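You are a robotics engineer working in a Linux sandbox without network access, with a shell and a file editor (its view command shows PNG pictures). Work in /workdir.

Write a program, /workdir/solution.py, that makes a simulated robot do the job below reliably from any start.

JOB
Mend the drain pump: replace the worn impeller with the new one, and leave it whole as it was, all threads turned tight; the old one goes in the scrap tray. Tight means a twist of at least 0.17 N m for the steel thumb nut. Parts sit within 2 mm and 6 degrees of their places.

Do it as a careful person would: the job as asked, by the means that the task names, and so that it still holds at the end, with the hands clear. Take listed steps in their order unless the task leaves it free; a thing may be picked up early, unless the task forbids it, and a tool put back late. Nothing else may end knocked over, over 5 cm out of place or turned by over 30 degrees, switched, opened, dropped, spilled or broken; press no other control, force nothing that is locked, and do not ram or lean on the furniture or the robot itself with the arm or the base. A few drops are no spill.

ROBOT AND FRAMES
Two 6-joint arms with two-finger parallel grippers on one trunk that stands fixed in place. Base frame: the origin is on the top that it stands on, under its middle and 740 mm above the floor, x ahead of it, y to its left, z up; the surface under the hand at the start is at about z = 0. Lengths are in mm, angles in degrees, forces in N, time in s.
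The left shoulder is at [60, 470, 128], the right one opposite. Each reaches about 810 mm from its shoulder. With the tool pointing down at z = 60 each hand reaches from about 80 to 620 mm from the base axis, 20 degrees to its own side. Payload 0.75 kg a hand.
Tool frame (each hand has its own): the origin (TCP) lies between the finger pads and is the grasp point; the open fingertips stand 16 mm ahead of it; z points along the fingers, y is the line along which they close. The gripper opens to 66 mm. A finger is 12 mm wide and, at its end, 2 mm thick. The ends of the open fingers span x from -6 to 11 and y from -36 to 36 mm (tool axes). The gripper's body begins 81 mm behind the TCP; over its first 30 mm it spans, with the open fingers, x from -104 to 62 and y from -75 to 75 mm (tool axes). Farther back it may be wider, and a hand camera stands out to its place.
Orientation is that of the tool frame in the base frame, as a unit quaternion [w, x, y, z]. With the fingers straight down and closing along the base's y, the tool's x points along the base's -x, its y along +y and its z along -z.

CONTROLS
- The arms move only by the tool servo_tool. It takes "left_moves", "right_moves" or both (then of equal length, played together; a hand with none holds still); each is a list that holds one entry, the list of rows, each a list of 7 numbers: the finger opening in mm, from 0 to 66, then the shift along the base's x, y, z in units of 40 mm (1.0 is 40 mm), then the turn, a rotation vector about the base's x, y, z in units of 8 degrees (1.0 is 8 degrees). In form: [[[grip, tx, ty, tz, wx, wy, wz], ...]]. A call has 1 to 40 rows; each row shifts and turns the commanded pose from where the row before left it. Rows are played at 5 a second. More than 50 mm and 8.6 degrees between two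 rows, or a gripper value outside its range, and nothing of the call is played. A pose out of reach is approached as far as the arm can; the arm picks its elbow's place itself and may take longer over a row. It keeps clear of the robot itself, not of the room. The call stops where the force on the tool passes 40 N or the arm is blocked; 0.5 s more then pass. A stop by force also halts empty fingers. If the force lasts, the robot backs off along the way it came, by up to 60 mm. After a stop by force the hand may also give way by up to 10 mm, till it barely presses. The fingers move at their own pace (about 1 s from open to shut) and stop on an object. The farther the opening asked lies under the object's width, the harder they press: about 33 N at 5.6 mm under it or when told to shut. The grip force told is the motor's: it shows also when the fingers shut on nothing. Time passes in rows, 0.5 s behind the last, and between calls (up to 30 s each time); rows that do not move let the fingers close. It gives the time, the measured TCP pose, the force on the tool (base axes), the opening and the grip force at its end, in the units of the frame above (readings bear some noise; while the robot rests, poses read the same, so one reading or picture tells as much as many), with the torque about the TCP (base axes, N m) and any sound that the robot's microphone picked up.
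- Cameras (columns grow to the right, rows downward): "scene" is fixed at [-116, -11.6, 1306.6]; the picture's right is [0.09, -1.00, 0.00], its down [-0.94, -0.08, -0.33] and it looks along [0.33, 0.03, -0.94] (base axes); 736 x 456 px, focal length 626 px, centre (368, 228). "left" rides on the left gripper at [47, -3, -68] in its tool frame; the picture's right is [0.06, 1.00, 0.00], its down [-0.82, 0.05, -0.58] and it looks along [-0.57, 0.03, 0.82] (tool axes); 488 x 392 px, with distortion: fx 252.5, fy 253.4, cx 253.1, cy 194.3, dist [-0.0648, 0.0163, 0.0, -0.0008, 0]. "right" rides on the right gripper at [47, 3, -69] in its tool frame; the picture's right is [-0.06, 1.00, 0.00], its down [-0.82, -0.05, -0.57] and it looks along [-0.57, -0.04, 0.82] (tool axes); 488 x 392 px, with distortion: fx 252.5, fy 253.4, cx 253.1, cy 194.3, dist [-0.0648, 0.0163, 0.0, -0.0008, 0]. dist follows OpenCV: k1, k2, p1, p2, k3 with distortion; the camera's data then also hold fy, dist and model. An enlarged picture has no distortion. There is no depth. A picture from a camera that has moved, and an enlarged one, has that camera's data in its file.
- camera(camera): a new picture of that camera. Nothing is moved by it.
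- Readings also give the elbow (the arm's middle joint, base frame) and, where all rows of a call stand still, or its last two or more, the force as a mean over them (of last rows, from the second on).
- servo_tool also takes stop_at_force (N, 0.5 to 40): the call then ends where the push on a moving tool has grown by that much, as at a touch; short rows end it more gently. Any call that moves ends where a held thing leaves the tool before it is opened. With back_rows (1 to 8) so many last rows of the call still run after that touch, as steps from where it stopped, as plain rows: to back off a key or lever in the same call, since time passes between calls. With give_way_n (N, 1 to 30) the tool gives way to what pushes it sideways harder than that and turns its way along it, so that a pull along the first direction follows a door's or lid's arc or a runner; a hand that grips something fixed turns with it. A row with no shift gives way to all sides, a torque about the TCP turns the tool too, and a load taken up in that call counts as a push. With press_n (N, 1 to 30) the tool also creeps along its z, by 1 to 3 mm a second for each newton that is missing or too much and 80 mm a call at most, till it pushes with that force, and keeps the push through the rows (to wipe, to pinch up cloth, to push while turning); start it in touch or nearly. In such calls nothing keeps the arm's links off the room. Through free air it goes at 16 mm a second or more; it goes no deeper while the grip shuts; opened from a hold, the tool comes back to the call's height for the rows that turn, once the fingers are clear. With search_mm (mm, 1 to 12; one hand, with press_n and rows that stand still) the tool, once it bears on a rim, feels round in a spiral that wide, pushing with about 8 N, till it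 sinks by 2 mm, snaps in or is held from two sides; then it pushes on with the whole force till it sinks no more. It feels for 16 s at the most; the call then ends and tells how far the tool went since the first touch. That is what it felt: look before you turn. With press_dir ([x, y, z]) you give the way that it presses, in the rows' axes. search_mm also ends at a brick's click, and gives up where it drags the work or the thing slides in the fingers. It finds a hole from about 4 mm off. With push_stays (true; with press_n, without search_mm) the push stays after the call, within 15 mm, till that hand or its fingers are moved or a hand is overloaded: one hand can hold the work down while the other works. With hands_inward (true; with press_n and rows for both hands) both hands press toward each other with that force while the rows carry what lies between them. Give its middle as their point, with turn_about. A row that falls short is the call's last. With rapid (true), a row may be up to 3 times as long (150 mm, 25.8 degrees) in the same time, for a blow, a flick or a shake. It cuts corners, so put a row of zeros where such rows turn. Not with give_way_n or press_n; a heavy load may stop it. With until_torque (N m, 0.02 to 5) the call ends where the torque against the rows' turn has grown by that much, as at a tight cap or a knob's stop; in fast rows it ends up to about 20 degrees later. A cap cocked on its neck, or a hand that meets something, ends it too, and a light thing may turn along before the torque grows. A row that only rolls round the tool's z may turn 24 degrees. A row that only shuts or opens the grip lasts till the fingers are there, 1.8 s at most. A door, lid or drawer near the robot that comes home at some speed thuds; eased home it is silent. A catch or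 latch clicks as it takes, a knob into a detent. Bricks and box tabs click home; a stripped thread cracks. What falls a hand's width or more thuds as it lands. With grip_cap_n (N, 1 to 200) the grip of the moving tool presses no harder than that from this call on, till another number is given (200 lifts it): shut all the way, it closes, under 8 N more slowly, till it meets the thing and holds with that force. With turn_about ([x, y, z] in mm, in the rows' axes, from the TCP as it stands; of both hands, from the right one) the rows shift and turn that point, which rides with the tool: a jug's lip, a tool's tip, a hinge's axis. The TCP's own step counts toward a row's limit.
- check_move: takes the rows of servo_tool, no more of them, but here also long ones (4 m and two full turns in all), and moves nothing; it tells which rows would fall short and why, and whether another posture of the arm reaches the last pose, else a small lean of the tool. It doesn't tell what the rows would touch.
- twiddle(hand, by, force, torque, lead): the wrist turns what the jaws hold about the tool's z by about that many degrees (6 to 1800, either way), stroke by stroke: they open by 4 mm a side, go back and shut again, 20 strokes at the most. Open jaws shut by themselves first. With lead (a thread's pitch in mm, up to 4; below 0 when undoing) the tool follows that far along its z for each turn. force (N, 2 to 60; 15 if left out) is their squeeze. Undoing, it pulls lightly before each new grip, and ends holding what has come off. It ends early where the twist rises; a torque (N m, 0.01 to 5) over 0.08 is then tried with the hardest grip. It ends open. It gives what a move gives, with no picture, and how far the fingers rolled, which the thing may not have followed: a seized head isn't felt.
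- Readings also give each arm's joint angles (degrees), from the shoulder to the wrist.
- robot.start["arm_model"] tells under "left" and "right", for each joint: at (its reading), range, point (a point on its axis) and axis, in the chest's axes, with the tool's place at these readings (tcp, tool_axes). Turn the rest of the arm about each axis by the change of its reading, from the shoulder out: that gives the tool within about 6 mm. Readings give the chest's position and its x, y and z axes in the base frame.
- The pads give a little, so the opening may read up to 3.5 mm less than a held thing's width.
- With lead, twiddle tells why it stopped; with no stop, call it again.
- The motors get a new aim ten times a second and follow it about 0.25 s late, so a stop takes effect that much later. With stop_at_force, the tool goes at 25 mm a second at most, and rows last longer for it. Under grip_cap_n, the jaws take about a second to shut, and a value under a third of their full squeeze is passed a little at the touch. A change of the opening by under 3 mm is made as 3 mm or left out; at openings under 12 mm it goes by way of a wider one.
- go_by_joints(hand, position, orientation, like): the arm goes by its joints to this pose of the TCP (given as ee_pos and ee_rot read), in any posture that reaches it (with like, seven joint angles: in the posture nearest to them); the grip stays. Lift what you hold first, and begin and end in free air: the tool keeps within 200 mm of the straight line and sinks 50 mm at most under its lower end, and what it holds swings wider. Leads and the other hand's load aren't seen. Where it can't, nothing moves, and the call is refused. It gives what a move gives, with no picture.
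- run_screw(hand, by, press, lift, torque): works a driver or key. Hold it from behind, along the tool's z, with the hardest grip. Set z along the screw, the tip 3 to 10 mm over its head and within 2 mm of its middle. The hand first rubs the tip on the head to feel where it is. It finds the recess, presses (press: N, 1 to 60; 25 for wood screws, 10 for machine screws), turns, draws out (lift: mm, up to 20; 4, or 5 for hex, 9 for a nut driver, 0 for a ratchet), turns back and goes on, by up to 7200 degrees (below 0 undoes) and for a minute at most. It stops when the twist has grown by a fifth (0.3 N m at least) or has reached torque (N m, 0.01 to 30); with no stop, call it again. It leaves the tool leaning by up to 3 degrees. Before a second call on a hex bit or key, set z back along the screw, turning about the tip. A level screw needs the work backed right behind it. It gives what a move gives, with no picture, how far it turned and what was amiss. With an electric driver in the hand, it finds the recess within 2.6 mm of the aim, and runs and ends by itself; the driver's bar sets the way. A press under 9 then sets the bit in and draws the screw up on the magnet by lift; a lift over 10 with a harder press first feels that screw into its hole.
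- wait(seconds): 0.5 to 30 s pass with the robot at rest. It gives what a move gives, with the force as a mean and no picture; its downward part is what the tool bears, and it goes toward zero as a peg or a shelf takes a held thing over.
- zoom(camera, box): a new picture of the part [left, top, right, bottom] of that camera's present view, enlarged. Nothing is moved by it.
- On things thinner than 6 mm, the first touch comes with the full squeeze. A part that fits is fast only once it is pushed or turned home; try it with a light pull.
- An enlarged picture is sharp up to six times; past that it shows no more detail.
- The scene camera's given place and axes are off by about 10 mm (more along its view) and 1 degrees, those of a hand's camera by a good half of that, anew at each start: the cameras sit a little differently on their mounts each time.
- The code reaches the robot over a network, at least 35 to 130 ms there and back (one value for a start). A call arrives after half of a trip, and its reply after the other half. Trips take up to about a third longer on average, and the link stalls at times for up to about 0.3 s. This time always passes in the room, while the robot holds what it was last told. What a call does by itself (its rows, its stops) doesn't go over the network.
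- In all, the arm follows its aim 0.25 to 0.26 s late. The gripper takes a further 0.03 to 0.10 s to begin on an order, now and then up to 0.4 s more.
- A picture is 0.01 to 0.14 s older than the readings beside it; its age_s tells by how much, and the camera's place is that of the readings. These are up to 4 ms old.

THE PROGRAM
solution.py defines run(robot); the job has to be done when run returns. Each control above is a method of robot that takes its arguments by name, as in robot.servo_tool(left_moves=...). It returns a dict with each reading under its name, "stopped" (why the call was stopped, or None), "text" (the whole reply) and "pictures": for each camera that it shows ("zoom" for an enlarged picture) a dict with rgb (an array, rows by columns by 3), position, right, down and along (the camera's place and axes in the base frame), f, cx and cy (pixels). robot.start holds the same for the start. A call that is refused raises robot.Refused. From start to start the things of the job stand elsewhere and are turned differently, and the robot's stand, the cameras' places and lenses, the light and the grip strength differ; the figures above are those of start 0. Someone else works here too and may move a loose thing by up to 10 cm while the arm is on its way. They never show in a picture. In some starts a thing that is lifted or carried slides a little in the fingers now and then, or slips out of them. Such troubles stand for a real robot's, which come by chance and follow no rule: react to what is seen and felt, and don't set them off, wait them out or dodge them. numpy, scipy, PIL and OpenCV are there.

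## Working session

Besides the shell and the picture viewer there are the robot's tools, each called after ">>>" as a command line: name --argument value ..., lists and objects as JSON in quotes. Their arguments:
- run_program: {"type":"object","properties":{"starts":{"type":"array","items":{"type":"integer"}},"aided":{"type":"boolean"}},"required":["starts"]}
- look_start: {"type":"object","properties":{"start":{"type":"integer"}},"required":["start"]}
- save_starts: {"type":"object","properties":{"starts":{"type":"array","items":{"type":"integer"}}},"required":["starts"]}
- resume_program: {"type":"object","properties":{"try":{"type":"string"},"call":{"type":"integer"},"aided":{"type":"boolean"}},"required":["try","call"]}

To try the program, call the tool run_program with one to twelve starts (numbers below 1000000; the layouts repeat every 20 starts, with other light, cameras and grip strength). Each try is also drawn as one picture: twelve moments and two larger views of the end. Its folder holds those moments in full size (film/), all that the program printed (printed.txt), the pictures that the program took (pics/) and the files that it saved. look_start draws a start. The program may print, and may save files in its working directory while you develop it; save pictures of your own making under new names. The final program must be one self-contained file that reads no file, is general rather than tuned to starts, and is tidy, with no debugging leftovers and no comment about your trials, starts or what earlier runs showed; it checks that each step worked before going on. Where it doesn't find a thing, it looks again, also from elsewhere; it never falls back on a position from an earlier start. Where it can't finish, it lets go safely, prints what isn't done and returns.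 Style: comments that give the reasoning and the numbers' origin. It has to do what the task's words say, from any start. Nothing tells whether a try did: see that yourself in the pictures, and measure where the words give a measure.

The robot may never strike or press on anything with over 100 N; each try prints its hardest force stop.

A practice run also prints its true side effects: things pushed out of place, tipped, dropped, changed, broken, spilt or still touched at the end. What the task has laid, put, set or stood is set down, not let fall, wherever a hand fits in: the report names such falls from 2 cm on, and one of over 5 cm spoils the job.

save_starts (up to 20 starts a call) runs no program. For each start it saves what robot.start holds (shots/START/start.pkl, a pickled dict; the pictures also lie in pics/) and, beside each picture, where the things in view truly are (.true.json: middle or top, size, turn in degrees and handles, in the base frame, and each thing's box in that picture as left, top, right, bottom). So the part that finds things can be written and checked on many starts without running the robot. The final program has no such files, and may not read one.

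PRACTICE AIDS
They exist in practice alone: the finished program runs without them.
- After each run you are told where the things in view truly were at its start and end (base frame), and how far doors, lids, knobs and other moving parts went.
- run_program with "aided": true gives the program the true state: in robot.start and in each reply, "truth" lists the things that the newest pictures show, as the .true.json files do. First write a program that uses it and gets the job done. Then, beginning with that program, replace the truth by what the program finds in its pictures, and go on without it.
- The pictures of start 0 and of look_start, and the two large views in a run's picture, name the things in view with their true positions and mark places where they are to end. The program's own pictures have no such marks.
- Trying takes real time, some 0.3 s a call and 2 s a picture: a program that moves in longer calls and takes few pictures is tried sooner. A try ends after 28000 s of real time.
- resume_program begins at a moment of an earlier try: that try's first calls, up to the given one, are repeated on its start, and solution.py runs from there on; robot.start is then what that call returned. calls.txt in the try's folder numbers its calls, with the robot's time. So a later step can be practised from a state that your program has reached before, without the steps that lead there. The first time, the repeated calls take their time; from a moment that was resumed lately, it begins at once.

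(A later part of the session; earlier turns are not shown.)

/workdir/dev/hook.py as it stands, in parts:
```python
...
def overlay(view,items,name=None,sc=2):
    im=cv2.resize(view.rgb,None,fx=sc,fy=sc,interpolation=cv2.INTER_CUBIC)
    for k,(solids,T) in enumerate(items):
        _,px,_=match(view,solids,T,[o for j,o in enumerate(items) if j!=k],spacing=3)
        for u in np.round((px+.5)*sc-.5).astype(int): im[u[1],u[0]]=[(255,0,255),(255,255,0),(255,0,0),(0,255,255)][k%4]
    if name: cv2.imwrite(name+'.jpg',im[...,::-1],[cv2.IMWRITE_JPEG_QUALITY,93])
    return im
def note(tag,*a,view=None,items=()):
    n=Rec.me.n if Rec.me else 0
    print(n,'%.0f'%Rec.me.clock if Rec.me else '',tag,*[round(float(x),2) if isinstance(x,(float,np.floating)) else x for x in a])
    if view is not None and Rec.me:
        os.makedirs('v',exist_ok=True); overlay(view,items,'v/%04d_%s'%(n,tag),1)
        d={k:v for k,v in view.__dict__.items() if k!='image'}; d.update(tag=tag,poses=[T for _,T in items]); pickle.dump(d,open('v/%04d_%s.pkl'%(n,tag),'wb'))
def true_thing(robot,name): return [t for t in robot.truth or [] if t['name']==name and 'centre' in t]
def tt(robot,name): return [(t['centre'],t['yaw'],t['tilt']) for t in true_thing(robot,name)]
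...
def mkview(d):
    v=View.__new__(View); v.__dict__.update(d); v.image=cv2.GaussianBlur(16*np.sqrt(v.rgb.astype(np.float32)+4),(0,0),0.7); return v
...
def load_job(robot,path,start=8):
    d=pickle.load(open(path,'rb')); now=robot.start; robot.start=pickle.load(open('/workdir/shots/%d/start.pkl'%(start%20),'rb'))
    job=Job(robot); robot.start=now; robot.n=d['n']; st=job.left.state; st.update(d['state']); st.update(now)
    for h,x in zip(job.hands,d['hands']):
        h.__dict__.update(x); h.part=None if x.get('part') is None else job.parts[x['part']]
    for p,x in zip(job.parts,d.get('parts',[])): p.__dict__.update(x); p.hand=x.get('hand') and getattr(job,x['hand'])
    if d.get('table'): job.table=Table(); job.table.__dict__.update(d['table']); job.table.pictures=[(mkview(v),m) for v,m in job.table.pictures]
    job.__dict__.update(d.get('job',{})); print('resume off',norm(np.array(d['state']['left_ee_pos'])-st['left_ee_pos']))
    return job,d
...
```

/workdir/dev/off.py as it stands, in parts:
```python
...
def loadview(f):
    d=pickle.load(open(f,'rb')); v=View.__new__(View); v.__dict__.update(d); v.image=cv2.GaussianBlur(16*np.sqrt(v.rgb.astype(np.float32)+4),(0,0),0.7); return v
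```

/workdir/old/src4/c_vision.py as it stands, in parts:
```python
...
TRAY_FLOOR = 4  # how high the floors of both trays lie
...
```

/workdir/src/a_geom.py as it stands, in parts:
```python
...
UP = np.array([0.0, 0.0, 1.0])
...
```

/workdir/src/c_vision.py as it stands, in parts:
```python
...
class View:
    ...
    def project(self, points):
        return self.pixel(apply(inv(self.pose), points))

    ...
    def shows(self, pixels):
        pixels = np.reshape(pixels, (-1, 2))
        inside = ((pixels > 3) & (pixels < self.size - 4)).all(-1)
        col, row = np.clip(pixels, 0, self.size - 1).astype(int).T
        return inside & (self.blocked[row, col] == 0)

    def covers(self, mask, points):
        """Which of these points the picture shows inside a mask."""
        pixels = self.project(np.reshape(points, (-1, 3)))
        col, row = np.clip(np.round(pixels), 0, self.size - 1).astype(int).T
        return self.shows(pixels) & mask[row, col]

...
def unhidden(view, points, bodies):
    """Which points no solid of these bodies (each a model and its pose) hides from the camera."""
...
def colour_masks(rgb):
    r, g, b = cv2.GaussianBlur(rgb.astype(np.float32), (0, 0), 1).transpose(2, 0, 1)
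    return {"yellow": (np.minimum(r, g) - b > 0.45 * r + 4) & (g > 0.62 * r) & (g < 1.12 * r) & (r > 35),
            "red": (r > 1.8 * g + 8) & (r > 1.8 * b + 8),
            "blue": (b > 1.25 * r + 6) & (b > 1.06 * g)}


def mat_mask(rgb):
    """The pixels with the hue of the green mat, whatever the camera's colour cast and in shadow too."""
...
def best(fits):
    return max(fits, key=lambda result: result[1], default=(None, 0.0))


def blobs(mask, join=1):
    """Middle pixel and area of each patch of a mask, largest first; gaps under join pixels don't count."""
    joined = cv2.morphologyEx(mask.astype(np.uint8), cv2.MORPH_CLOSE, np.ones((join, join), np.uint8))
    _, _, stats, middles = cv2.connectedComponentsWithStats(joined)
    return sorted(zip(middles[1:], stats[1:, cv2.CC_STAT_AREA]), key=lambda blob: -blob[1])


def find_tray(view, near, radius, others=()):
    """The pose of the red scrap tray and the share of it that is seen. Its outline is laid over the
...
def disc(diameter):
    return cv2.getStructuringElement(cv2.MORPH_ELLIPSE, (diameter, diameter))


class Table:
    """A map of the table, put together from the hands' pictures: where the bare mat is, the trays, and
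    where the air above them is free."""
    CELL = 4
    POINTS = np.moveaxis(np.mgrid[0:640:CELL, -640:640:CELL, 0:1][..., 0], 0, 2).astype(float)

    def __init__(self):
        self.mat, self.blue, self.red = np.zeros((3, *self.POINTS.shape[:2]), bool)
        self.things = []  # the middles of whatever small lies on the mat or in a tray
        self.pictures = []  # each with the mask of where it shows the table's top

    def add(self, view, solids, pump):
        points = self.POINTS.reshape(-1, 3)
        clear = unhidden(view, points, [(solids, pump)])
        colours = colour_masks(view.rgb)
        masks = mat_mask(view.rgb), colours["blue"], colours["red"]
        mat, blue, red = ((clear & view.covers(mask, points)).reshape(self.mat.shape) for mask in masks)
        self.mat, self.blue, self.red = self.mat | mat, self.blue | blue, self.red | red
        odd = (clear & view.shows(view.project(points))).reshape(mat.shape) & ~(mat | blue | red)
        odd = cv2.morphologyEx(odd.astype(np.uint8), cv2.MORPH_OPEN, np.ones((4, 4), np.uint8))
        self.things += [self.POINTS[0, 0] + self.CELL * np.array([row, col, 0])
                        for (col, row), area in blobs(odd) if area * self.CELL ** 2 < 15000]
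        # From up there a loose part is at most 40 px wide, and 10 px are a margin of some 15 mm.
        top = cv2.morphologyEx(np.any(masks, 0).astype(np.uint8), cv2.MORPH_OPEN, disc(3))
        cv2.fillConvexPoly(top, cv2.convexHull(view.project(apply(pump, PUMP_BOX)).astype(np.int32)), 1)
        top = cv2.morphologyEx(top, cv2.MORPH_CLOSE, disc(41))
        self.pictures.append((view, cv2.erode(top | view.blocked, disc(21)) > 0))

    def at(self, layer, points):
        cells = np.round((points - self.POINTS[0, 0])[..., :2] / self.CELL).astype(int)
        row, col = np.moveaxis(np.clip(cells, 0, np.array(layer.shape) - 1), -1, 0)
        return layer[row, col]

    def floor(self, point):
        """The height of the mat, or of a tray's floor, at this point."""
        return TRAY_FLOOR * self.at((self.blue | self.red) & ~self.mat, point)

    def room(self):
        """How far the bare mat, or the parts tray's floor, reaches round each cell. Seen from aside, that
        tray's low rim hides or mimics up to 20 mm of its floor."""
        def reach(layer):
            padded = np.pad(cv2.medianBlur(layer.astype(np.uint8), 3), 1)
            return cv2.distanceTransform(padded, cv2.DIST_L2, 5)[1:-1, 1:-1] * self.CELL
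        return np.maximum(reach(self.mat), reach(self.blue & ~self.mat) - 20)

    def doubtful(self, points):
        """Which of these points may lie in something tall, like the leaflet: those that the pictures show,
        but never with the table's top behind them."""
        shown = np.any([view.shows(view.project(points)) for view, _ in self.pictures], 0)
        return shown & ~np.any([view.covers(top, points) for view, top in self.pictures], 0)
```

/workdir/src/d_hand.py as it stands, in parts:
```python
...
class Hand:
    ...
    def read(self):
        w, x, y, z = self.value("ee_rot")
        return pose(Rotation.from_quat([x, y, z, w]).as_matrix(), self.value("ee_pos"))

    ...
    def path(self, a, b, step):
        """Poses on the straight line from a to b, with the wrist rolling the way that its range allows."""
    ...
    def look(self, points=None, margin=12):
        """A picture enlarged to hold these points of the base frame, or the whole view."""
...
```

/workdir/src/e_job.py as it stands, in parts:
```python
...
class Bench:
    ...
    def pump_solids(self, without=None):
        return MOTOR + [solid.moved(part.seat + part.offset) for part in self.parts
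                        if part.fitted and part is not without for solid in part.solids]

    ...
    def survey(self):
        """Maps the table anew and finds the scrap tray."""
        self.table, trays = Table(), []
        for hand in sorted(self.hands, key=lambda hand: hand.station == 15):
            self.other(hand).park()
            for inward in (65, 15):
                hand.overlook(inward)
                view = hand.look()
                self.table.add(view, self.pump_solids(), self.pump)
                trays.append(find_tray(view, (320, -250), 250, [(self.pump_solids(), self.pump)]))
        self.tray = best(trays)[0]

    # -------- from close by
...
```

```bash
            if (200 < hand.distance(middle) < 680 and all(norm(middle - point) > 25 for point in seen)
                    and not self.table.doubtful(middle + 10 * UP)):
                seen.append(middle)
                part.pose = shift(*middle[:2], self.table.floor(middle))
                self.go(hand, hand.within_reach(tool(middle + 185 * UP, hand.azimuth(middle), at=PINCH), about=185 * UP))
                if self.see_loose(hand, part, 55):
                    return
        part.pose = shift(*near)
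        raise Trouble(f"the {part.name} is not to be found standing on the table")


E
cat > src/f_work.py <<'E'
# ---------------------------------------------------------------- the work

class Job(Bench):

    # -------- who does what, and where the parts wait

    def obstacles(self, part):
        """Points on the edges of the pump, the scrap tray and the other parts."""
        bodies = [(self.pump_solids() + [OUTLET], self.pump), ([SCRAP_TRAY], self.tray),
                  *((other.solids, other.pose) for other in self.lying_about(part))]
        return np.vstack([apply(T, points) for solids, T in bodies for solid in solids
                          for points, _ in solid.outline(1000 * UP, 10)])

    def clashes(self, T, part, obstacles):
        """A count of what the hand at T, opened for this part, would come too near to. The robot's pole
        stands on the base's axis."""
        body = apply(T, BODY)
        return (within_hand(apply(inv(T), obstacles), part.width + 17).sum() + self.table.doubtful(body).sum()
                + 5 * ((norm(body[:, :2], axis=1) < 75) | (body[:, 2] < 10)).sum())

    def free_spot(self, part, hands):
        """A pose on the bare mat or in the parts tray where the first of these hands can stand a part with the
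        fingers straight down, and a second can too if it leans. It is the nearest to the pump, or the
        easiest for both hands."""
        table, hand, obstacles = self.table, hands[0], self.obstacles(part)
        now = self.home(part) if self.place(part) is None else upright(self.place(part))
        room = table.room() - max(part.radius, part.width / 2 + 15)
        points = table.POINTS[::2, ::2].reshape(-1, 3)
        points = points[(table.at(room, points) > 8) & (np.abs(hand.distance(points) - 410) < 155)]
        near = [h.shoulder for h in hands] if hands[1:] else [self.pump[:3, 3]]
        points = points[np.argsort(norm(points[:, None] - near, axis=2).max(1))]
        others = [(other, other.pose) for other in self.lying_about(part)]
        others += [(other, other.spot) for other in self.parts if other is not part and other.spot is not None]
        for margin, point in itertools.product((25, 8), points):
            turn = rot_z(hand.azimuth(point) - hand.azimuth(now[:3, 3]))  # the wrist stays straight
            spot = pose(turn @ now[:3, :3], point + table.floor(point) * UP)
            footing = part.footing(spot)
            # A finger needs 22 mm between two parts.
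            if table.at(room, footing).min() > margin and all(
                    norm(footing[:, None] - other.footing(T), axis=2).min() > part.radius + other.radius + 22 + margin
                    for other, T in others):
                poses = [h.within_reach(tool(apply(spot, part.pinch * UP), h.azimuth(point), at=PINCH),
                                        8 if h is hand else 25) for h in hands]
                if not any(T[2, 2] > -0.7 or self.clashes(T, part, obstacles) for T in poses):
                    return spot
        raise Trouble(f"there is no free place for the {part.name}")

    def plan(self):
        """Gives each part to a hand that reaches its seat upright, and a place to wait. The scrap tray is on
        the right and the parts tray on the left, so an impeller may have to change hands on the mat."""
        wishes = {self.worn: self.right, self.new: self.left}
        for part in self.parts:
            seat, wish = self.home(part)[:3, 3], wishes.get(part, self.hand_for(self.pump[:3, 3]))
            part.hand, part.spot = wish if wish.distance(seat) < 550 else self.hand_for(seat), None
        if self.worn.fitted:
            for part, wish in wishes.items():
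                if part.hand is not wish:
                    part.spot = self.free_spot(part, (part.hand, wish))
            for part in (self.cover, self.strainer, *self.nuts):
                if part.fitted:
                    part.spot = self.free_spot(part, (part.hand,))
        note("plan", self.tray[:3, 3], [(p.name[:5], p.hand.name, None if p.spot is None else p.spot[:3, 3].tolist()) for p in self.parts])  # DBG

    # -------- taking and setting down

    def grasp(self, hand, part, to):
        """The tool's pose for taking a part, leaning so far that the arm reaches the part's next pose too.
        On the table the wrist turns, and leans further, where that keeps the hand clear."""
        at = self.place(part)
        here, there = (apply(T, part.pinch * UP) for T in (at, to))
        lean = max(hand.lean_needed(tool(point, hand.azimuth(point), at=PINCH)) for point in (here, there))
        yaw = hand.azimuth(here)
        if part.fitted:
            return tool(here, yaw, lean, PINCH)
        if not part.round:  # the wrist is to be straight where the cover's turn matters
            yaw += wrap(hand.azimuth(there) + bearing(at[:3, 0]) - bearing(to[:3, 0]) - yaw, 180)
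        turns = np.roll([0, 45, -45, 90, -90, 22, -22, 68, -68, 135, -135], -part.misses)
        options = [tool(here, yaw + turn, lean + more, PINCH) for more in (0, 10, 20, 30) for turn in turns]
        obstacles = self.obstacles(part)
        return min(options, key=lambda T: (hand.spare_reach(T) < 5 or abs(hand.roll(T)) > 160,
                                           self.clashes(T, part, obstacles)))

    def reach_for(self, hand, part, to):
        """Brings the open fingers round a part, with a look from 65 mm and one from 20 mm above it."""
        self.go(hand, hand.within_reach(shift(z=65) @ self.grasp(hand, part, to), 8), grip=part.width + 17)
        self.see(hand, part, 30)
        grasp = self.grasp(hand, part, to)
        note("grasp", hand.roll(grasp), tilt(grasp @ pose(DOWN)))  # DBG
        above = hand.within_reach(shift(z=20) @ grasp, 8)
        hand.move(above)
        hand.trim(above, within=(2, 5, 2))
        self.see(hand, part, 8)
        grasp = shift(*(apply(self.place(part), part.pinch * UP) - apply(grasp, PINCH))) @ grasp
        hand.nudge(*hand.error(grasp), rows=3)
        hand.trim(grasp)

    def take(self, hand, part, to):
        """Takes a part off the pump or the table, to be brought to this pose."""
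        self.reach_for(hand, part, to)
        if abs(hand.set_grip(0, grip_cap_n=part.squeeze) - part.width) > 2.5:
            note("missed", hand.gap, view=hand.look())  # DBG
            part.misses += 1
            raise Trouble(f"the fingers miss the {part.name}")
        hand.part, hand.held = part, inv(hand.pose) @ self.place(part)
        if part.fitted:
            self.pull(hand, part.entry + 10)
        else:
            hand.rise(25)
        part.fitted, part.pose = False, None
        self.see_held(hand)

    def fetch(self, hand, part, to):
        """Gets a part into this hand. One that only the other hand gets at, or this one only by leaning far,
        is first brought to a better place."""
        if part.fitted:
            first, awkward = part.hand, False
        else:
            awkward = self.grasp(hand, part, to)[2, 2] > -np.cos(np.radians(15))
            first = self.hand_for(part.pose[:3, 3]) if awkward else hand
        if awkward or first is not hand:
            spot = self.free_spot(part, (hand,) if first is hand else (part.hand, self.other(part.hand)))
            self.take(first, part, spot)
            self.put_down(first, spot[:3, 3])
        self.take(hand, part, to)

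    def let_go(self, hand):
        part, hand.part = hand.part, None
        hand.set_grip(part.width + 14)
        hand.rise(32)

    def standing(self, hand, point):
        """The tool's pose, with the wrist straight, that holds its part upright with the foot at this point."""
        turn = rot_z(hand.azimuth(point) - bearing(-hand.pose[:3, 0]))
        return pose(turn @ upright(self.place(hand.part))[:3, :3], point) @ inv(hand.held)

    def put_down(self, hand, point):
        """Stands the held part on a level surface at this point."""
        part = hand.part
        self.go(hand, hand.within_reach(self.standing(hand, point + 25 * UP), 3))
        self.see_held(hand)
        hand.move(self.standing(hand, point + 12 * UP))
        hand.trim(self.standing(hand, point + 12 * UP), within=(6, 6, 2.5))
        free = hand.force[2]
        for _ in range(3):
            above = self.place(part)[2, 3] - point[2]
            note("down", above, hand.force)  # DBG
            if above < 1.5 or hand.force[2] - free > 6:  # the readings' height is good to 1.5 mm
                break
            hand.nudge(-(above + 1) * UP, rows=int(above / 5) + 1)
        part.pose = upright(self.place(part))
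        part.pose[2, 3] = point[2]
        self.let_go(hand)
        self.see(hand, part, 8)

    # -------- fitting

    def goal(self, hand, above):
        """The tool's pose that holds its part upright this far above its seat, with the wrist's roll kept."""
        part = hand.part
        home, now = self.home(part, above), self.place(part)
        yaw = bearing(now[:3, 0]) - bearing(home[:3, 0]) + hand.azimuth(home[:3, 3]) - hand.azimuth(now[:3, 3])
        return home @ pose(rot_z(yaw if part.round else 180 * round(yaw / 180))) @ inv(hand.held)

    def off_axis(self, hand):
        """The held part's height over its seat, and the shift and turn that would bring it onto its axis."""
        above = (inv(self.home(hand.part)) @ self.place(hand.part))[2, 3]
        return (above, *hand.error(self.goal(hand, above), hand.held[:3, 3]))

    def line_up(self, hand):
        """Steers the part to within 0.7 mm of its axis while it comes down to 3 mm above the entry. Joints
        that keep moving the same way don't stick, and the chamfers take up 1.3 mm."""
        for _ in range(12):
            above, offset, turn = self.off_axis(hand)
            clearance = above - hand.part.entry
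            if clearance < 6 and norm(offset[:2]) < 0.7 and norm(turn) < 1:
                break
            hand.nudge(0.6 * offset - np.clip(0.6 * (clearance - 3), -3, 7) * UP, 0.6 * turn * (norm(turn) > 0.6),
                       hand.held[:3, 3])
        note("lined", _, above, offset, turn, hand.force)  # DBG

    def ease_in(self, hand):
        """Wiggles the part down as far as it can go without being screwed; False if it won't.

        The arm gives about 0.7 N for each mm that the command lies beyond it, so the push is bounded both by
        the force that is read and by that lead. A part that seems to pass its seat is sliding in the pads.
        """
        part, rest, free = hand.part, hand.part.rest, hand.force[2]
        above, offset, _ = self.off_axis(hand)
        lead = stalls = 0
        while above > rest - 1.5 and stalls < (5 if above > rest + 2 else 1 if part.push < 10 else 2):
            entered, force = above < part.entry - 2.5, hand.force
            down = min(7, max(above - rest, 0) + 4, 6 + 2 * part.push - lead) * (force[2] - free < part.push)
            # Beyond the 6 N that friction can account for, a sideways force is given way to.
            aside = 0.6 * offset * (not entered) + 0.4 * unit(force * [1, 1, 0]) * max(0, norm(force[:2]) - 6)
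            hand.wiggle(aside - down * UP, part.wiggle, 0 if entered or stalls < 2 else 1 + stalls)
            before, (above, offset, _) = above, self.off_axis(hand)
            lead += down - (before - above)
            stalls = stalls + 1 if before - above < 0.7 else 0
            note("ease", above, offset[:2], hand.force, down, lead, stalls)  # DBG
        hand.nudge(max(0, lead - 3) * UP)
        return above <= rest + 2

    def insert(self, hand):
        """Puts the held part into its place on the pump and lets go of it."""
        part, height = hand.part, hand.part.entry + 18
        ready = self.standing(hand, self.home(part, height)[:3, 3]) if part.round else self.goal(hand, height)
        self.go(hand, hand.within_reach(ready, 2))
        for _ in range(4):
            self.see_pump(hand)
            self.see_held(hand)
            self.line_up(hand)
            if self.ease_in(hand):
                part.fitted, part.offset = True, part.rest * UP
                return self.let_go(hand)
            self.pull(hand, part.entry + 15)
        raise Trouble(f"the {part.name} does not go into its place")

    def pull(self, hand, height):
        """Draws the held part up to this height over its seat. The impeller sits so tight on its shaft that a
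        straight pull would lift the pump, so it is twisted off. The pump starts to tip at 8 N: a part that
        holds against 7 N is left where it is."""
        part, start = hand.part, hand.aim[2, 3]
        if part.solids is IMPELLER:
            ends = hand.roll_range(hand.pose)
            for sweep in range(16):
                if self.off_axis(hand)[0] > part.entry + 1:
                    break
                hand.spin_to(0.85 * ends[sweep % 2], rise=4 * (hand.force[2] > -7))
                note("pull", self.off_axis(hand)[0], hand.force)  # DBG
            hand.spin_to(0)
        for rise in (12, None):
            hand.rise(rise or max(0, height - self.off_axis(hand)[0]) + 8)
            note("lift", self.off_axis(hand)[0], hand.force)  # DBG
            if hand.force[2] < -7:
                hand.nudge((start - hand.aim[2, 3]) * UP, rows=8)
                part.fitted = True
                self.let_go(hand)
                raise Trouble(f"the {part.name} does not come off")

    # -------- the nuts

    def take_hold(self, hand, nut, roll, squeeze, point=PINCH):
        """Rolls the open fingers to this angle, brings this point of them to the nut and shuts them. A light
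        grip needs less centring, and a hand that is corrected at each stroke chases the pump over the mat."""
        hand.spin_to(roll)
        offset = apply(self.place(nut), nut.pinch * UP) - apply(hand.pose, point)
        hand.trim(shift(*offset) @ hand.pose, within=(2, 2.5, 9) if squeeze > 10 else (3.5, 3, 9))
        if abs(hand.set_grip(0, grip_cap_n=squeeze) - nut.width) > 2.5:
            raise Trouble("the fingers miss a thumb nut")

    def turn(self, hand, nut, angle, press=0, point=PINCH):
        """Turns the gripped nut clockwise by this angle and follows it along its thread. False if the
        fingers have come closer, for then they are sliding off its rim."""
        hand.spin(angle, -PITCH * angle / 360 - press, point)
        note("turn", angle, hand.gap, hand.twist, hand.force)  # DBG
        return hand.gap > nut.width - 1.6

    def gauge(self, hand, nut):
        """Lets go of the nut, straightens the wrist and measures how high the nut stands, to about 0.6 mm."""
        hand.spin_to(0, grip=nut.width + 12)
        if not self.see_fitted(hand, nut):
            raise Trouble("a thumb nut is not on its stud")
        return nut.rise

    def unscrew(self, hand, nut):
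        """Turns a nut back until it is seen a turn from the end of its thread, and then nearly two turns more.
        The first stroke has to break it loose; after that a light grip keeps the arm from dragging the pump."""
        self.reach_for(hand, nut, self.place(nut))
        low, high = hand.roll_range(hand.pose)
        squeeze, beyond = 33, 0
        for _ in range(int(4 * 360 * THREAD / PITCH / (high - low))):
            self.take_hold(hand, nut, low, squeeze)
            self.turn(hand, nut, low - high)
            beyond += (high - low) * (nut.rise > THREAD - 1.1)
            squeeze = 10 if self.gauge(hand, nut) > 0.35 else 33
            if beyond > 600:
                return hand.rise(25)
        raise Trouble("a thumb nut does not come loose")

    def run_down(self, hand, nut):
        """Turns a nut on with a light grip until it is about half a turn above its seat."""
        low, high = hand.roll_range(hand.pose)
        left = np.inf
        for _ in range(int(4 * 360 * THREAD / PITCH / (high - low))):
            if self.gauge(hand, nut) < 0.9 or left < high - low:
                return
            left = 360 * (nut.rise - 0.6) / PITCH
            self.take_hold(hand, nut, high, 10)
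            self.turn(hand, nut, min(high - low, left), press=3 * (nut.rise > THREAD - 0.8))
        raise Trouble("a thumb nut does not take its thread")

    def tighten(self, hand, nut):
        """Feels for the nut's seat in short steps, then tightens it.

        Past the seat the twist grows by 0.022 N m a degree, and pads that slip round a tight nut walk off it.
        So it is held in their middle, 2 mm beside the tool's axis, and with 22 N, which slips at 0.26 N m
        and so bounds the twist of the step that meets the seat.
        """
        low, high = hand.roll_range(hand.pose)
        middle = PINCH + [2, 0, 0]
        for _ in range(6):
            hand.spin_to(0.6 * high)
            hand.spin(10)
            friction = hand.twist  # the last joint's own
            self.take_hold(hand, nut, 0.6 * high - 10, 22, middle)
            holds = True
            while holds and hand.twist - friction < 0.12 and hand.roll(hand.aim) > low + 45:
                holds = self.turn(hand, nut, 16, point=middle)
            if holds and hand.twist - friction >= 0.12:
                hand.set_grip(0, grip_cap_n=33)
                for _ in range(9):
                    if not self.turn(hand, nut, 3, point=middle):
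                        break
                    if hand.twist - friction > TIGHT:
                        note("tight", hand.twist - friction, friction)  # DBG
                        return
            self.gauge(hand, nut)
        raise Trouble("a thumb nut does not get tight")

    # -------- the steps of the job; each can be taken up again after a mishap

    def find_spare(self, part):
        if part.pose is None:
            self.find_loose(part, self.table.POINTS[self.table.blue].mean(0))

    def set_aside(self, part):
        if part.fitted:
            if part in self.nuts:
                self.unscrew(part.hand, part)
            self.take(part.hand, part, part.spot)
            self.put_down(part.hand, part.spot[:3, 3])

    def see_tray(self):
        hand = self.right
        self.go(hand, hand.watching(self.tray[:3, 3], 130))
        tray, share = find_tray(hand.look(), self.tray[:3, 3], 120, [(self.pump_solids(), self.pump), *self.carried(hand)])
        if share < 0.2:  # the fingers and the impeller hide half of it
            raise Trouble("the scrap tray is not where it was")
        self.tray = tray

    def scrap(self, part):
        """Sees to it that the part stands in the scrap tray."""
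        if not part.fitted:
            self.see_tray()
            if within_tray(self.tray, part.pose[:3, 3]):
                return self.see(self.right, part, 30)
        self.fetch(self.right, part, self.tray)
        self.see_tray()
        self.put_down(self.right, apply(self.tray, TRAY_FLOOR * UP))

    def put_on(self, part):
        if not part.seated:
            self.fetch(part.hand, part, self.home(part, part.entry + 5))
            self.insert(part.hand)
            if not (self.see_fitted(part.hand, part) and part.seated):
                raise Trouble(f"the {part.name} does not sit right")

    def screw_on(self, nut):
        hand = nut.hand
        self.put_on(nut)
        self.reach_for(hand, nut, self.place(nut))
        self.run_down(hand, nut)
        self.tighten(hand, nut)
        if self.gauge(hand, nut) > 2:
            self.unscrew(hand, nut)
            raise Trouble("a thumb nut jams above its seat")
        hand.rise(25)

    def back_off(self):
        """Stands down what is still held, opens the fingers and parks both hands."""
        for hand in self.hands:
            part = hand.part
            if part and hand.gap > part.width - 5:
                self.put_down(hand, self.free_spot(part, (hand,))[:3, 3])
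            elif part:
                part.pose, hand.part = self.place(part), None
            hand.set_grip(max(hand.gap, 45))
            hand.park()

    def recover(self, part):
        """Looks anew at the pump, the table and the part."""
        self.back_off()
        self.find_pump_again(part)
        self.survey()
        if not self.on_pump(part):
            self.find_loose(part, self.home(part)[:3, 3] if part.pose is None else part.pose[:3, 3])
        self.plan()

    def do(self, step, part):
        for attempt in range(7):
            try:
                if attempt:
                    self.recover(part)
                return step(part)
            except Trouble:
                trace()  # DBG
                if attempt == 6:
                    raise

    def mend(self):
        self.calibrate_hands()
        self.survey()
        self.plan()
        steps = [(self.find_spare, self.new),
                 *((self.set_aside, part) for part in (*self.nuts, self.cover, self.strainer)),
                 (self.scrap, self.worn),
                 *((self.put_on, part) for part in (self.new, self.strainer, self.cover)),
                 *((self.screw_on, nut) for nut in self.nuts),
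                 (self.scrap, self.worn)]
        for k, (step, part) in enumerate(steps):
            stage(self, k, step.__name__, part)  # DBG
            self.do(step, part)
        self.back_off()


E
python3 - <<'E'
f='/workdir/src/c_vision.py'; s=open(f).read()
s=s.replace('''def disc(diameter):''','''def within_tray(tray, point):
    return (np.abs(apply(inv(tray), point)[:2]) < SCRAP_TRAY.hi[:2] - 15).all()


def disc(diameter):''')
open(f,'w').write(s)
f='/workdir/dev/hook.py'; s=open(f).read()
s=s.replace("('fitted','pose','rise','spot')","('fitted','pose','offset','spot','misses')")
s=s.replace("im[t.low()]=(70,70,70); ","im[~t.doubtful(t.POINTS.reshape(-1,3)+110*UP).reshape(t.mat.shape)]=(70,70,70); ")
s=s.replace("im[t.mat]=(60,140,60)\n","im[t.mat]=(60,140,60); im[t.doubtful(t.POINTS.reshape(-1,3)+110*UP).reshape(t.mat.shape)]//=2\n")
s=s.replace("for p,a in t.things: cv2.circle(im,P(p),int(np.sqrt(a/np.pi)/2),(0,255,255),1)","for p in t.things: cv2.circle(im,P(p),5,(0,255,255),1)")
s=s.replace("cv2.circle(im,P(job.tray),3,(255,255,255),-1)","cv2.polylines(im,[np.array([P(p) for p in apply(job.tray,[(-75,-60,0),(75,-60,0),(75,60,0),(-75,60,0)])])],True,(255,255,255),1)")
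s=s.replace("table=job.table and job.table.__dict__)","table=job.table and dict(job.table.__dict__,pictures=[({k:x for k,x in v.__dict__.items() if k!='image'},m) for v,m in job.table.pictures]))")
s=s.replace("job.table.__dict__.update(d['table'])","job.table.__dict__.update(d['table']); job.table.pictures=[(mkview(v),m) for v,m in job.table.pictures]")
s=s.replace("def save_job(","def mkview(d):\n    v=View.__new__(View); v.__dict__.update(d); v.image=cv2.GaussianBlur(16*np.sqrt(v.rgb.astype(np.float32)+4),(0,0),0.7); return v\ndef save_job(")
s=s.replace("sys.exc_info()[0].__name__","sys.exc_info()[1]")
s=s.replace("            if r.get('truth'): s.truth=r['truth']\n","            if r.get('truth'): s.truth=r['truth']; s.watch()\n")
s=s.replace("    def __getattr__(s, k):","""    def watch(s):
        old=s.__dict__.setdefault('old',{}); new={}
        for t in s.truth:
            if 'centre' in t: new.setdefault(t['name'],[]).append(np.r_[t['centre'],t['yaw'],t['tilt']])
        for name,xs in new.items():
            for x in xs:
                o=old.setdefault(name,[]); k=min(range(len(o)),key=lambda k:norm(o[k][:3]-x[:3]),default=None)
                if k is None or (name=='steel thumb nut' and len(o)<2 and norm(o[k][:3]-x[:3])>20): o.append(x); continue
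                fixed=name.endswith(('tray','leaflet','motor'))
                if norm(o[k][:3]-x[:3])>(2.5 if fixed else 8) or abs(o[k][4]-x[4])>(2 if fixed else 8) or fixed and abs(wrap(o[k][3]-x[3]))>2.5:
                    print(s.n,'TRUTH',name,o[k],'->',x); o[k]=x
    def __getattr__(s, k):""")
open(f,'w').write(s)
E
cat > dev/t10.py <<'E'
exec(open('/workdir/dev/off.py').read())
def replan(run,i):
    class R: start=pickle.load(open('/workdir/shots/%d/start.pkl'%(i%20),'rb'))
    job=Job(R()); d=pickle.load(open(run+'/ck_0.pkl','rb')); job.pump=d['job']['pump']; job.table=Table(); trays=[]
    for f in sorted(glob.glob(run+'/v/*_tray.pkl'))[:4]:
        v=loadview(f); job.table.add(v,job.pump_solids(),job.pump); trays.append(find_tray(v,(320,-250),250,[(job.pump_solids(),job.pump)]))
    job.tray=best(trays)[0]; t=time.time()
    try: job.plan()
    except Trouble as e: print(i,e)
    print(i,'%.1f s'%(time.time()-t)); return job
if __name__=='__main__':
    ims=[]; note=lambda *a,**k:0
    for run in sys.argv[1:]:
        i=int(run.split('start')[1]); job=replan(run,i)
        map_picture(job,'/tmp/m'); im=cv2.imread('/tmp/m.png'); cv2.putText(im,str(i),(5,310),0,.8,(255,255,255),2); ims.append(im if len(sys.argv)<10 else cv2.resize(im,None,fx=.7,fy=.7,interpolation=cv2.INTER_AREA))
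    n=2 if len(sys.argv)<10 else 4
    ims+=[0*ims[0]]*(-len(ims)%n); cv2.imwrite('/workdir/m1.png',np.vstack([np.hstack(ims[k:k+n]) for k in range(0,len(ims),n)]))
E
python3 dev/t10.py runs/030_start* runs/028_start14
```

```text
0 0.3 s
10 there is no free place for the strainer
10 2.0 s
13 there is no free place for the cover
13 1.2 s
15 0.3 s
3 there is no free place for the thumb nut
3 1.5 s
7 0.4 s
14 there is no free place for the strainer
14 1.4 s
```

View /workdir/m1.png

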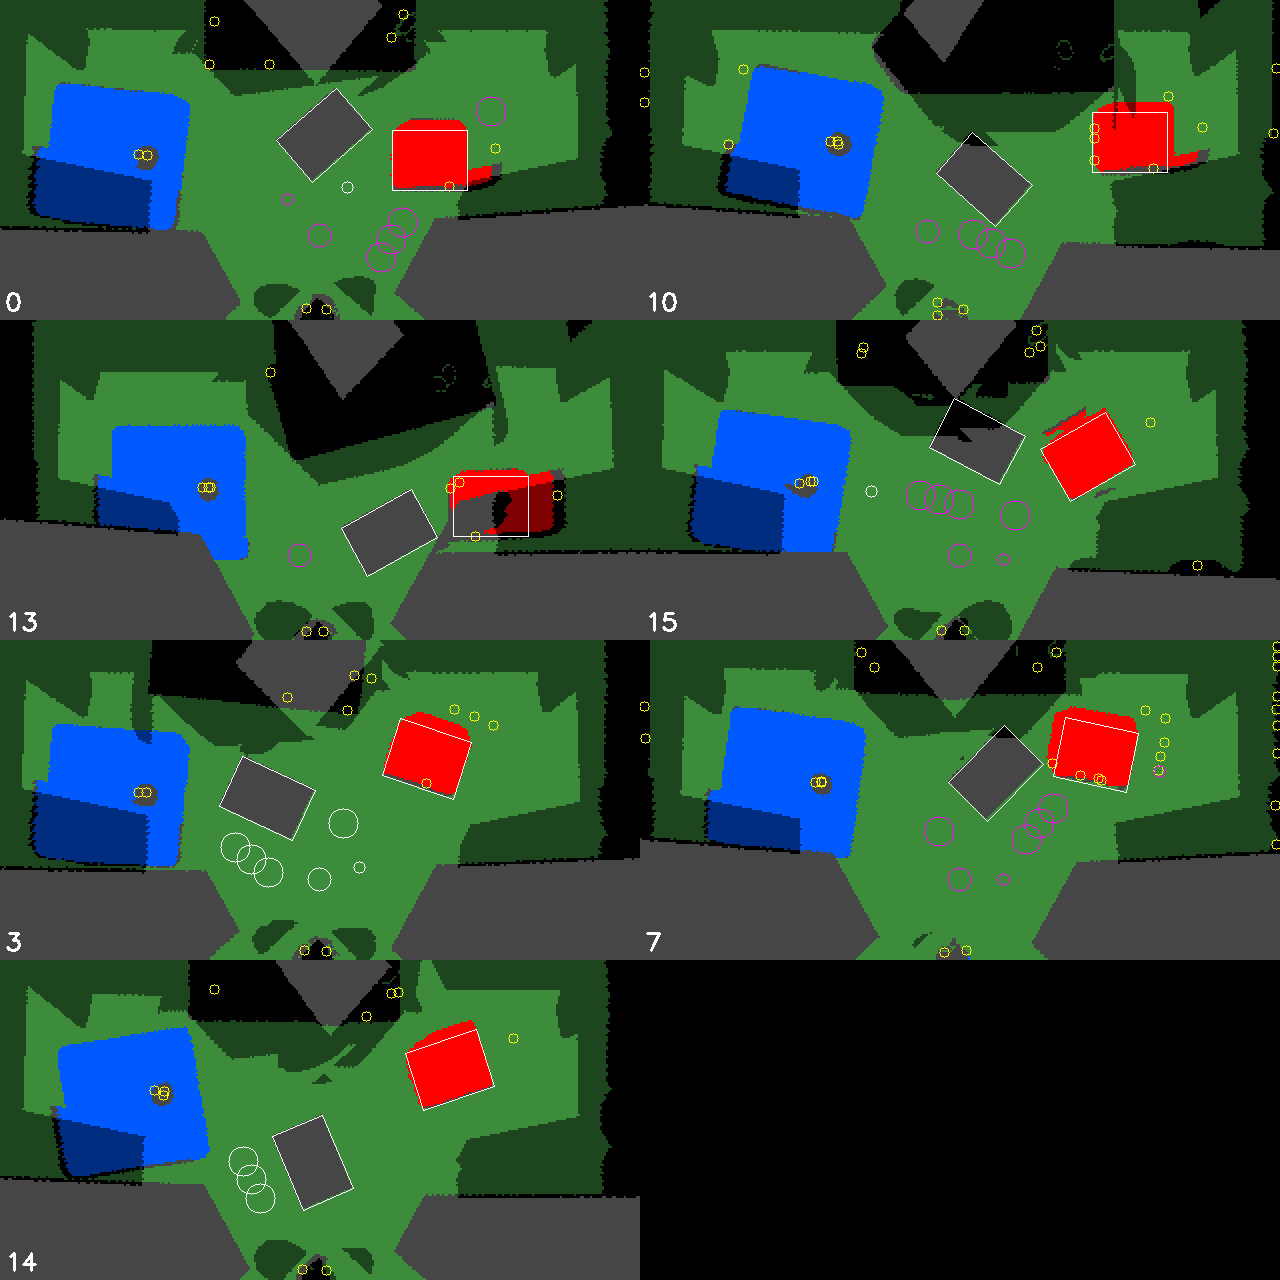

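```bash
cd /workdir; python3 - <<'E'
def sub(f,a,b,n=1):
    s=open(f).read(); assert s.count(a)>=1,(f,a); assert n!=1 or s.count(a)==1,(f,a,s.count(a)); open(f,'w').write(s.replace(a,b))
f='src/c_vision.py'
s=open(f).read()
s=s[:s.index('def disc(diameter):')]+'''class Table:
    """A map of the table, put together from the hands' pictures: where the bare mat is, and the trays."""
    CELL = 4
    POINTS = np.moveaxis(np.mgrid[0:640:CELL, -640:640:CELL, 0:1][..., 0], 0, 2).astype(float)

    def __init__(self, views, pump):
        self.mat, self.blue, self.red, beside_pump = np.zeros((4, *self.POINTS.shape[:2]), bool)
        self.things = []  # the middles of whatever small lies on the mat or in a tray
        points = self.POINTS.reshape(-1, 3)
        for view in views:
            clear, masks = unhidden(view, points, [pump]), colour_masks(view.rgb)
            mat, blue, red = ((clear & view.covers(mask, points)).reshape(self.mat.shape)
                              for mask in (mat_mask(view.rgb), masks["blue"], masks["red"]))
            self.mat, self.blue, self.red = self.mat | mat, self.blue | blue, self.red | red
            beside_pump |= clear.reshape(mat.shape)
            odd = (clear & view.shows(view.project(points))).reshape(mat.shape) & ~(mat | blue | red)
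            odd = cv2.morphologyEx(odd.astype(np.uint8), cv2.MORPH_OPEN, np.ones((4, 4), np.uint8))
            self.things += [self.POINTS[0, 0] + self.CELL * np.array([row, col, 0])
                            for (col, row), area in blobs(odd) if area * self.CELL ** 2 < 15000]
        # With the parts and the trays' rims closed over, what is left at the back is the leaflet.
        low = self.mat | self.blue | self.red | ~beside_pump | (self.POINTS[..., 0] < 280)
        low = cv2.morphologyEx(low.astype(np.uint8), cv2.MORPH_CLOSE, cv2.getStructuringElement(cv2.MORPH_ELLIPSE, (21, 21)))
        self.from_leaflet = self.reach(low)
        # Seen from aside, the parts tray's low rim hides or mimics up to 20 mm of its floor.
        self.room = np.maximum(self.reach(self.mat), self.reach(self.blue & ~self.mat) - 20)

    def reach(self, layer):
        """How far a layer reaches round each cell."""
        return cv2.distanceTransform(cv2.medianBlur(layer.astype(np.uint8), 3), cv2.DIST_L2, 5) * self.CELL

    def at(self, layer, points):
        cells = np.round((points - self.POINTS[0, 0])[..., :2] / self.CELL).astype(int)
        row, col = np.moveaxis(np.clip(cells, 0, np.array(layer.shape) - 1), -1, 0)
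        return layer[row, col]

    def floor(self, point):
        """The height of the mat, or of a tray's floor, at this point."""
        return TRAY_FLOOR * self.at((self.blue | self.red) & ~self.mat, point)

    def near_leaflet(self, points, margin):
        """The leaflet leans back by 0.5 mm for each mm of height; 0.3 are counted on."""
        return self.at(self.from_leaflet, points - points[..., 2:] * [0.3, 0, 0]) < margin


'''
open(f,'w').write(s)
f='src/e_job.py'
sub(f,'''        self.table, trays = Table(), []
''','''        views, pump = [], (self.pump_solids(), self.pump)
''')
sub(f,'''                view = hand.look()
                self.table.add(view, self.pump_solids(), self.pump)
                trays.append(find_tray(view, (320, -250), 250, [(self.pump_solids(), self.pump)]))
        self.tray = best(trays)[0]
''','''                views.append(hand.look())
        self.table = Table(views, pump)
        self.tray = best(find_tray(view, (320, -250), 250, [pump]) for view in views)[0]
''')
sub(f,"self.table.doubtful(middle + 10 * UP)","self.table.near_leaflet(middle, 4)")
f='src/f_work.py'
sub(f,"self.table.doubtful(body).sum()","self.table.near_leaflet(body, 25).sum()")
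sub(f,"table.room() -","table.room -")
f='dev/hook.py'
sub(f,"im[~t.doubtful(t.POINTS.reshape(-1,3)+110*UP).reshape(t.mat.shape)]=(70,70,70); ","im[:]=70; ")
sub(f,"im[t.doubtful(t.POINTS.reshape(-1,3)+110*UP).reshape(t.mat.shape)]//=2","im[t.from_leaflet<4]//=2")
sub(f,"dict(job.table.__dict__,pictures=[({k:x for k,x in v.__dict__.items() if k!='image'},m) for v,m in job.table.pictures]))","job.table.__dict__)")
sub(f,"job.table=Table(); job.table.__dict__.update(d['table']); job.table.pictures=[(mkview(v),m) for v,m in job.table.pictures]","job.table=Table.__new__(Table); job.table.__dict__.update(d['table'])")
sub(f,"os.makedirs('v',exist_ok=True); overlay(view,items,'v/%04d_%s'%(n,tag),1)","os.makedirs('v',exist_ok=True)\n        while os.path.exists('v/%04d_%s.pkl'%(n,tag)): tag+='x'\n        overlay(view,items,'v/%04d_%s'%(n,tag),1)")
f='dev/t10.py'
sub(f,'''job.table=Table(); trays=[]
    for f in sorted(glob.glob(run+'/v/*_tray.pkl'))[:4]:
        v=loadview(f); job.table.add(v,job.pump_solids(),job.pump); trays.append(find_tray(v,(320,-250),250,[(job.pump_solids(),job.pump)]))
    job.tray=best(trays)[0]''','''vs=[loadview(f) for f in sorted(glob.glob(run+'/v/*_tray*.pkl'))[:4]]; P=(job.pump_solids(),job.pump); job.table=Table(vs,P)
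    job.tray=best(find_tray(v,(320,-250),250,[P]) for v in vs)[0]''')
E
python3 dev/t10.py runs/030_start* runs/028_start14
```

```text
0 0.2 s
10 0.4 s
13 0.7 s
15 0.2 s
3 0.3 s
7 0.2 s
14 0.4 s
```

View /workdir/m1.png

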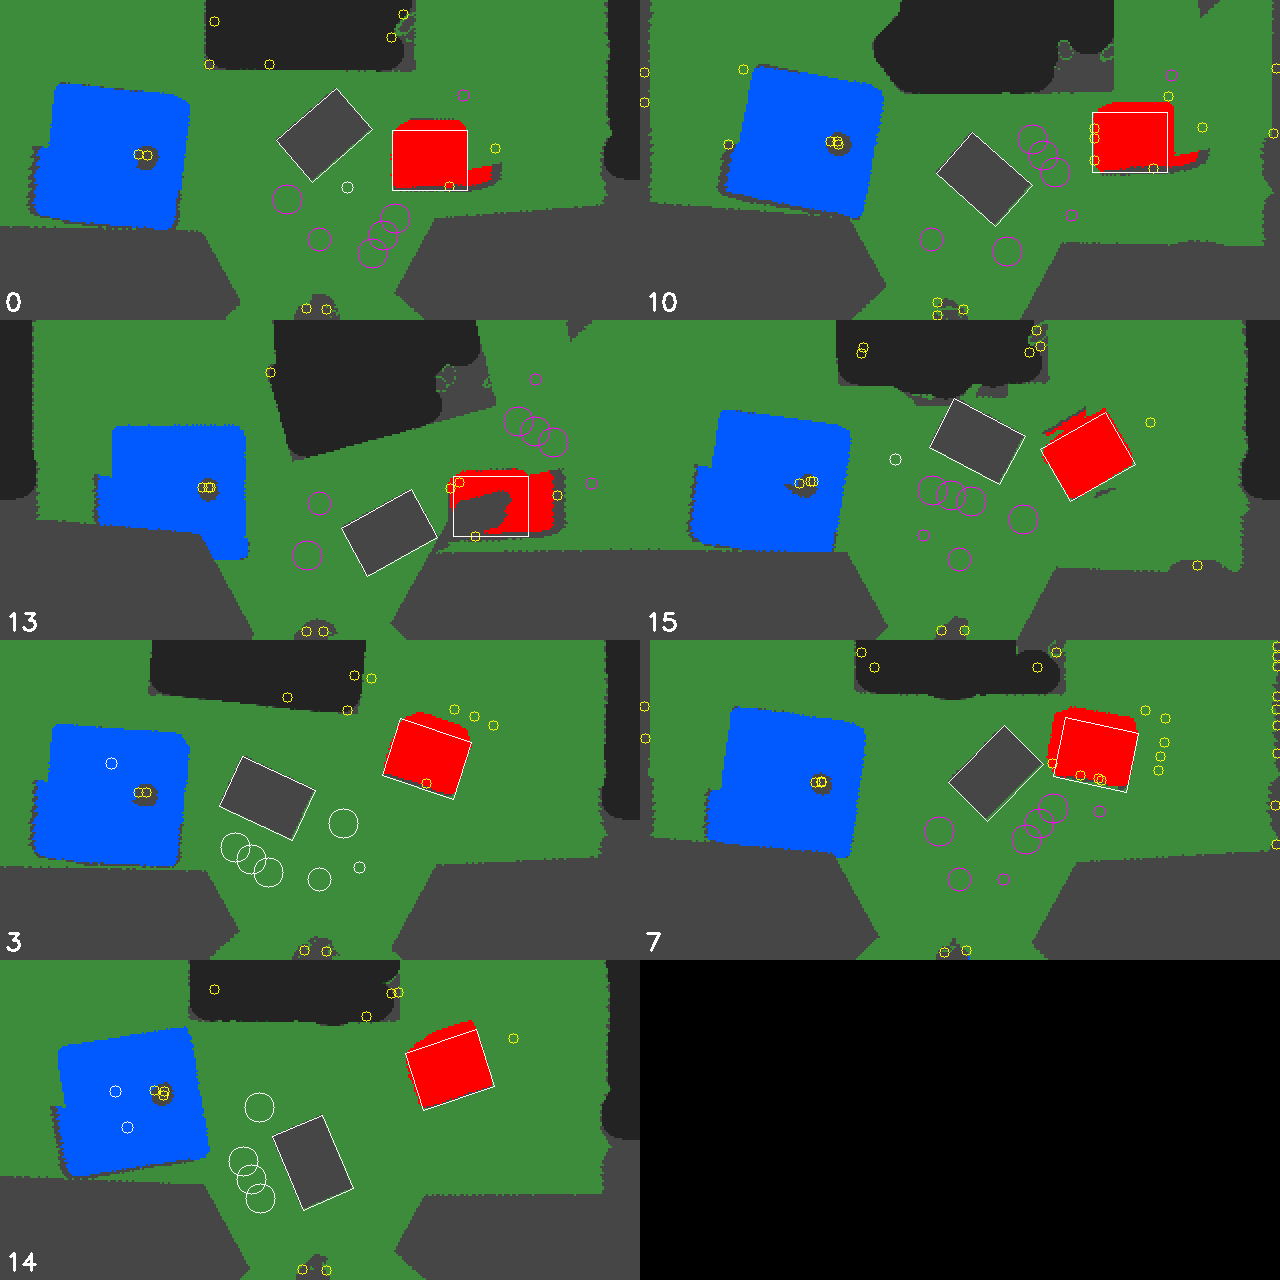

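```bash
cd /workdir; python3 - <<'E'
def sub(f,a,b,n=1):
    s=open(f).read(); assert s.count(a)>=1,(f,a); assert n!=1 or s.count(a)==1,(f,a,s.count(a)); open(f,'w').write(s.replace(a,b))
f='src/c_vision.py'
sub(f,'''            odd = cv2.morphologyEx(odd.astype(np.uint8), cv2.MORPH_OPEN, np.ones((4, 4), np.uint8))
''','')
sub(f,"in blobs(odd) if area","in blobs(opened(odd, 4)) if area")
sub(f,'''        # With the parts and the trays' rims closed over, what is left at the back is the leaflet.
        low = self.mat | self.blue | self.red | ~beside_pump | (self.POINTS[..., 0] < 280)
        low = cv2.morphologyEx(low.astype(np.uint8), cv2.MORPH_CLOSE, cv2.getStructuringElement(cv2.MORPH_ELLIPSE, (21, 21)))
        self.from_leaflet = self.reach(low)
''','''        # What is at the back, wider than any part and neither mat (as specks of its print seem) nor tray nor
        # pump, is the leaflet.
        low = opened(self.mat, 7) | opened(self.blue, 7) | self.red | ~beside_pump | (self.POINTS[..., 0] < 280)
        self.from_leaflet = self.reach(~opened(~low, 19))
''')
sub(f,'''def blobs(mask, join=1):
    """Middle pixel and area of each patch of a mask, largest first; gaps under join pixels don't count."""
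    joined = cv2.morphologyEx(mask.astype(np.uint8), cv2.MORPH_CLOSE, np.ones((join, join), np.uint8))
    _, _, stats, middles = cv2.connectedComponentsWithStats(joined)
''','''def opened(mask, width):
    """A mask without what is narrower than width."""
    return cv2.morphologyEx(mask.astype(np.uint8), cv2.MORPH_OPEN, np.ones((width, width), np.uint8)) > 0


def blobs(mask, join=1):
    """Middle pixel and area of each patch of a mask, largest first; gaps under join pixels don't count."""
    _, _, stats, middles = cv2.connectedComponentsWithStats((~opened(~mask, join)).astype(np.uint8))
''')
E
python3 dev/t10.py runs/030_start* runs/028_start14
```

```text
0 0.2 s
10 0.4 s
13 0.7 s
15 0.2 s
3 0.3 s
7 0.2 s
14 0.4 s
```

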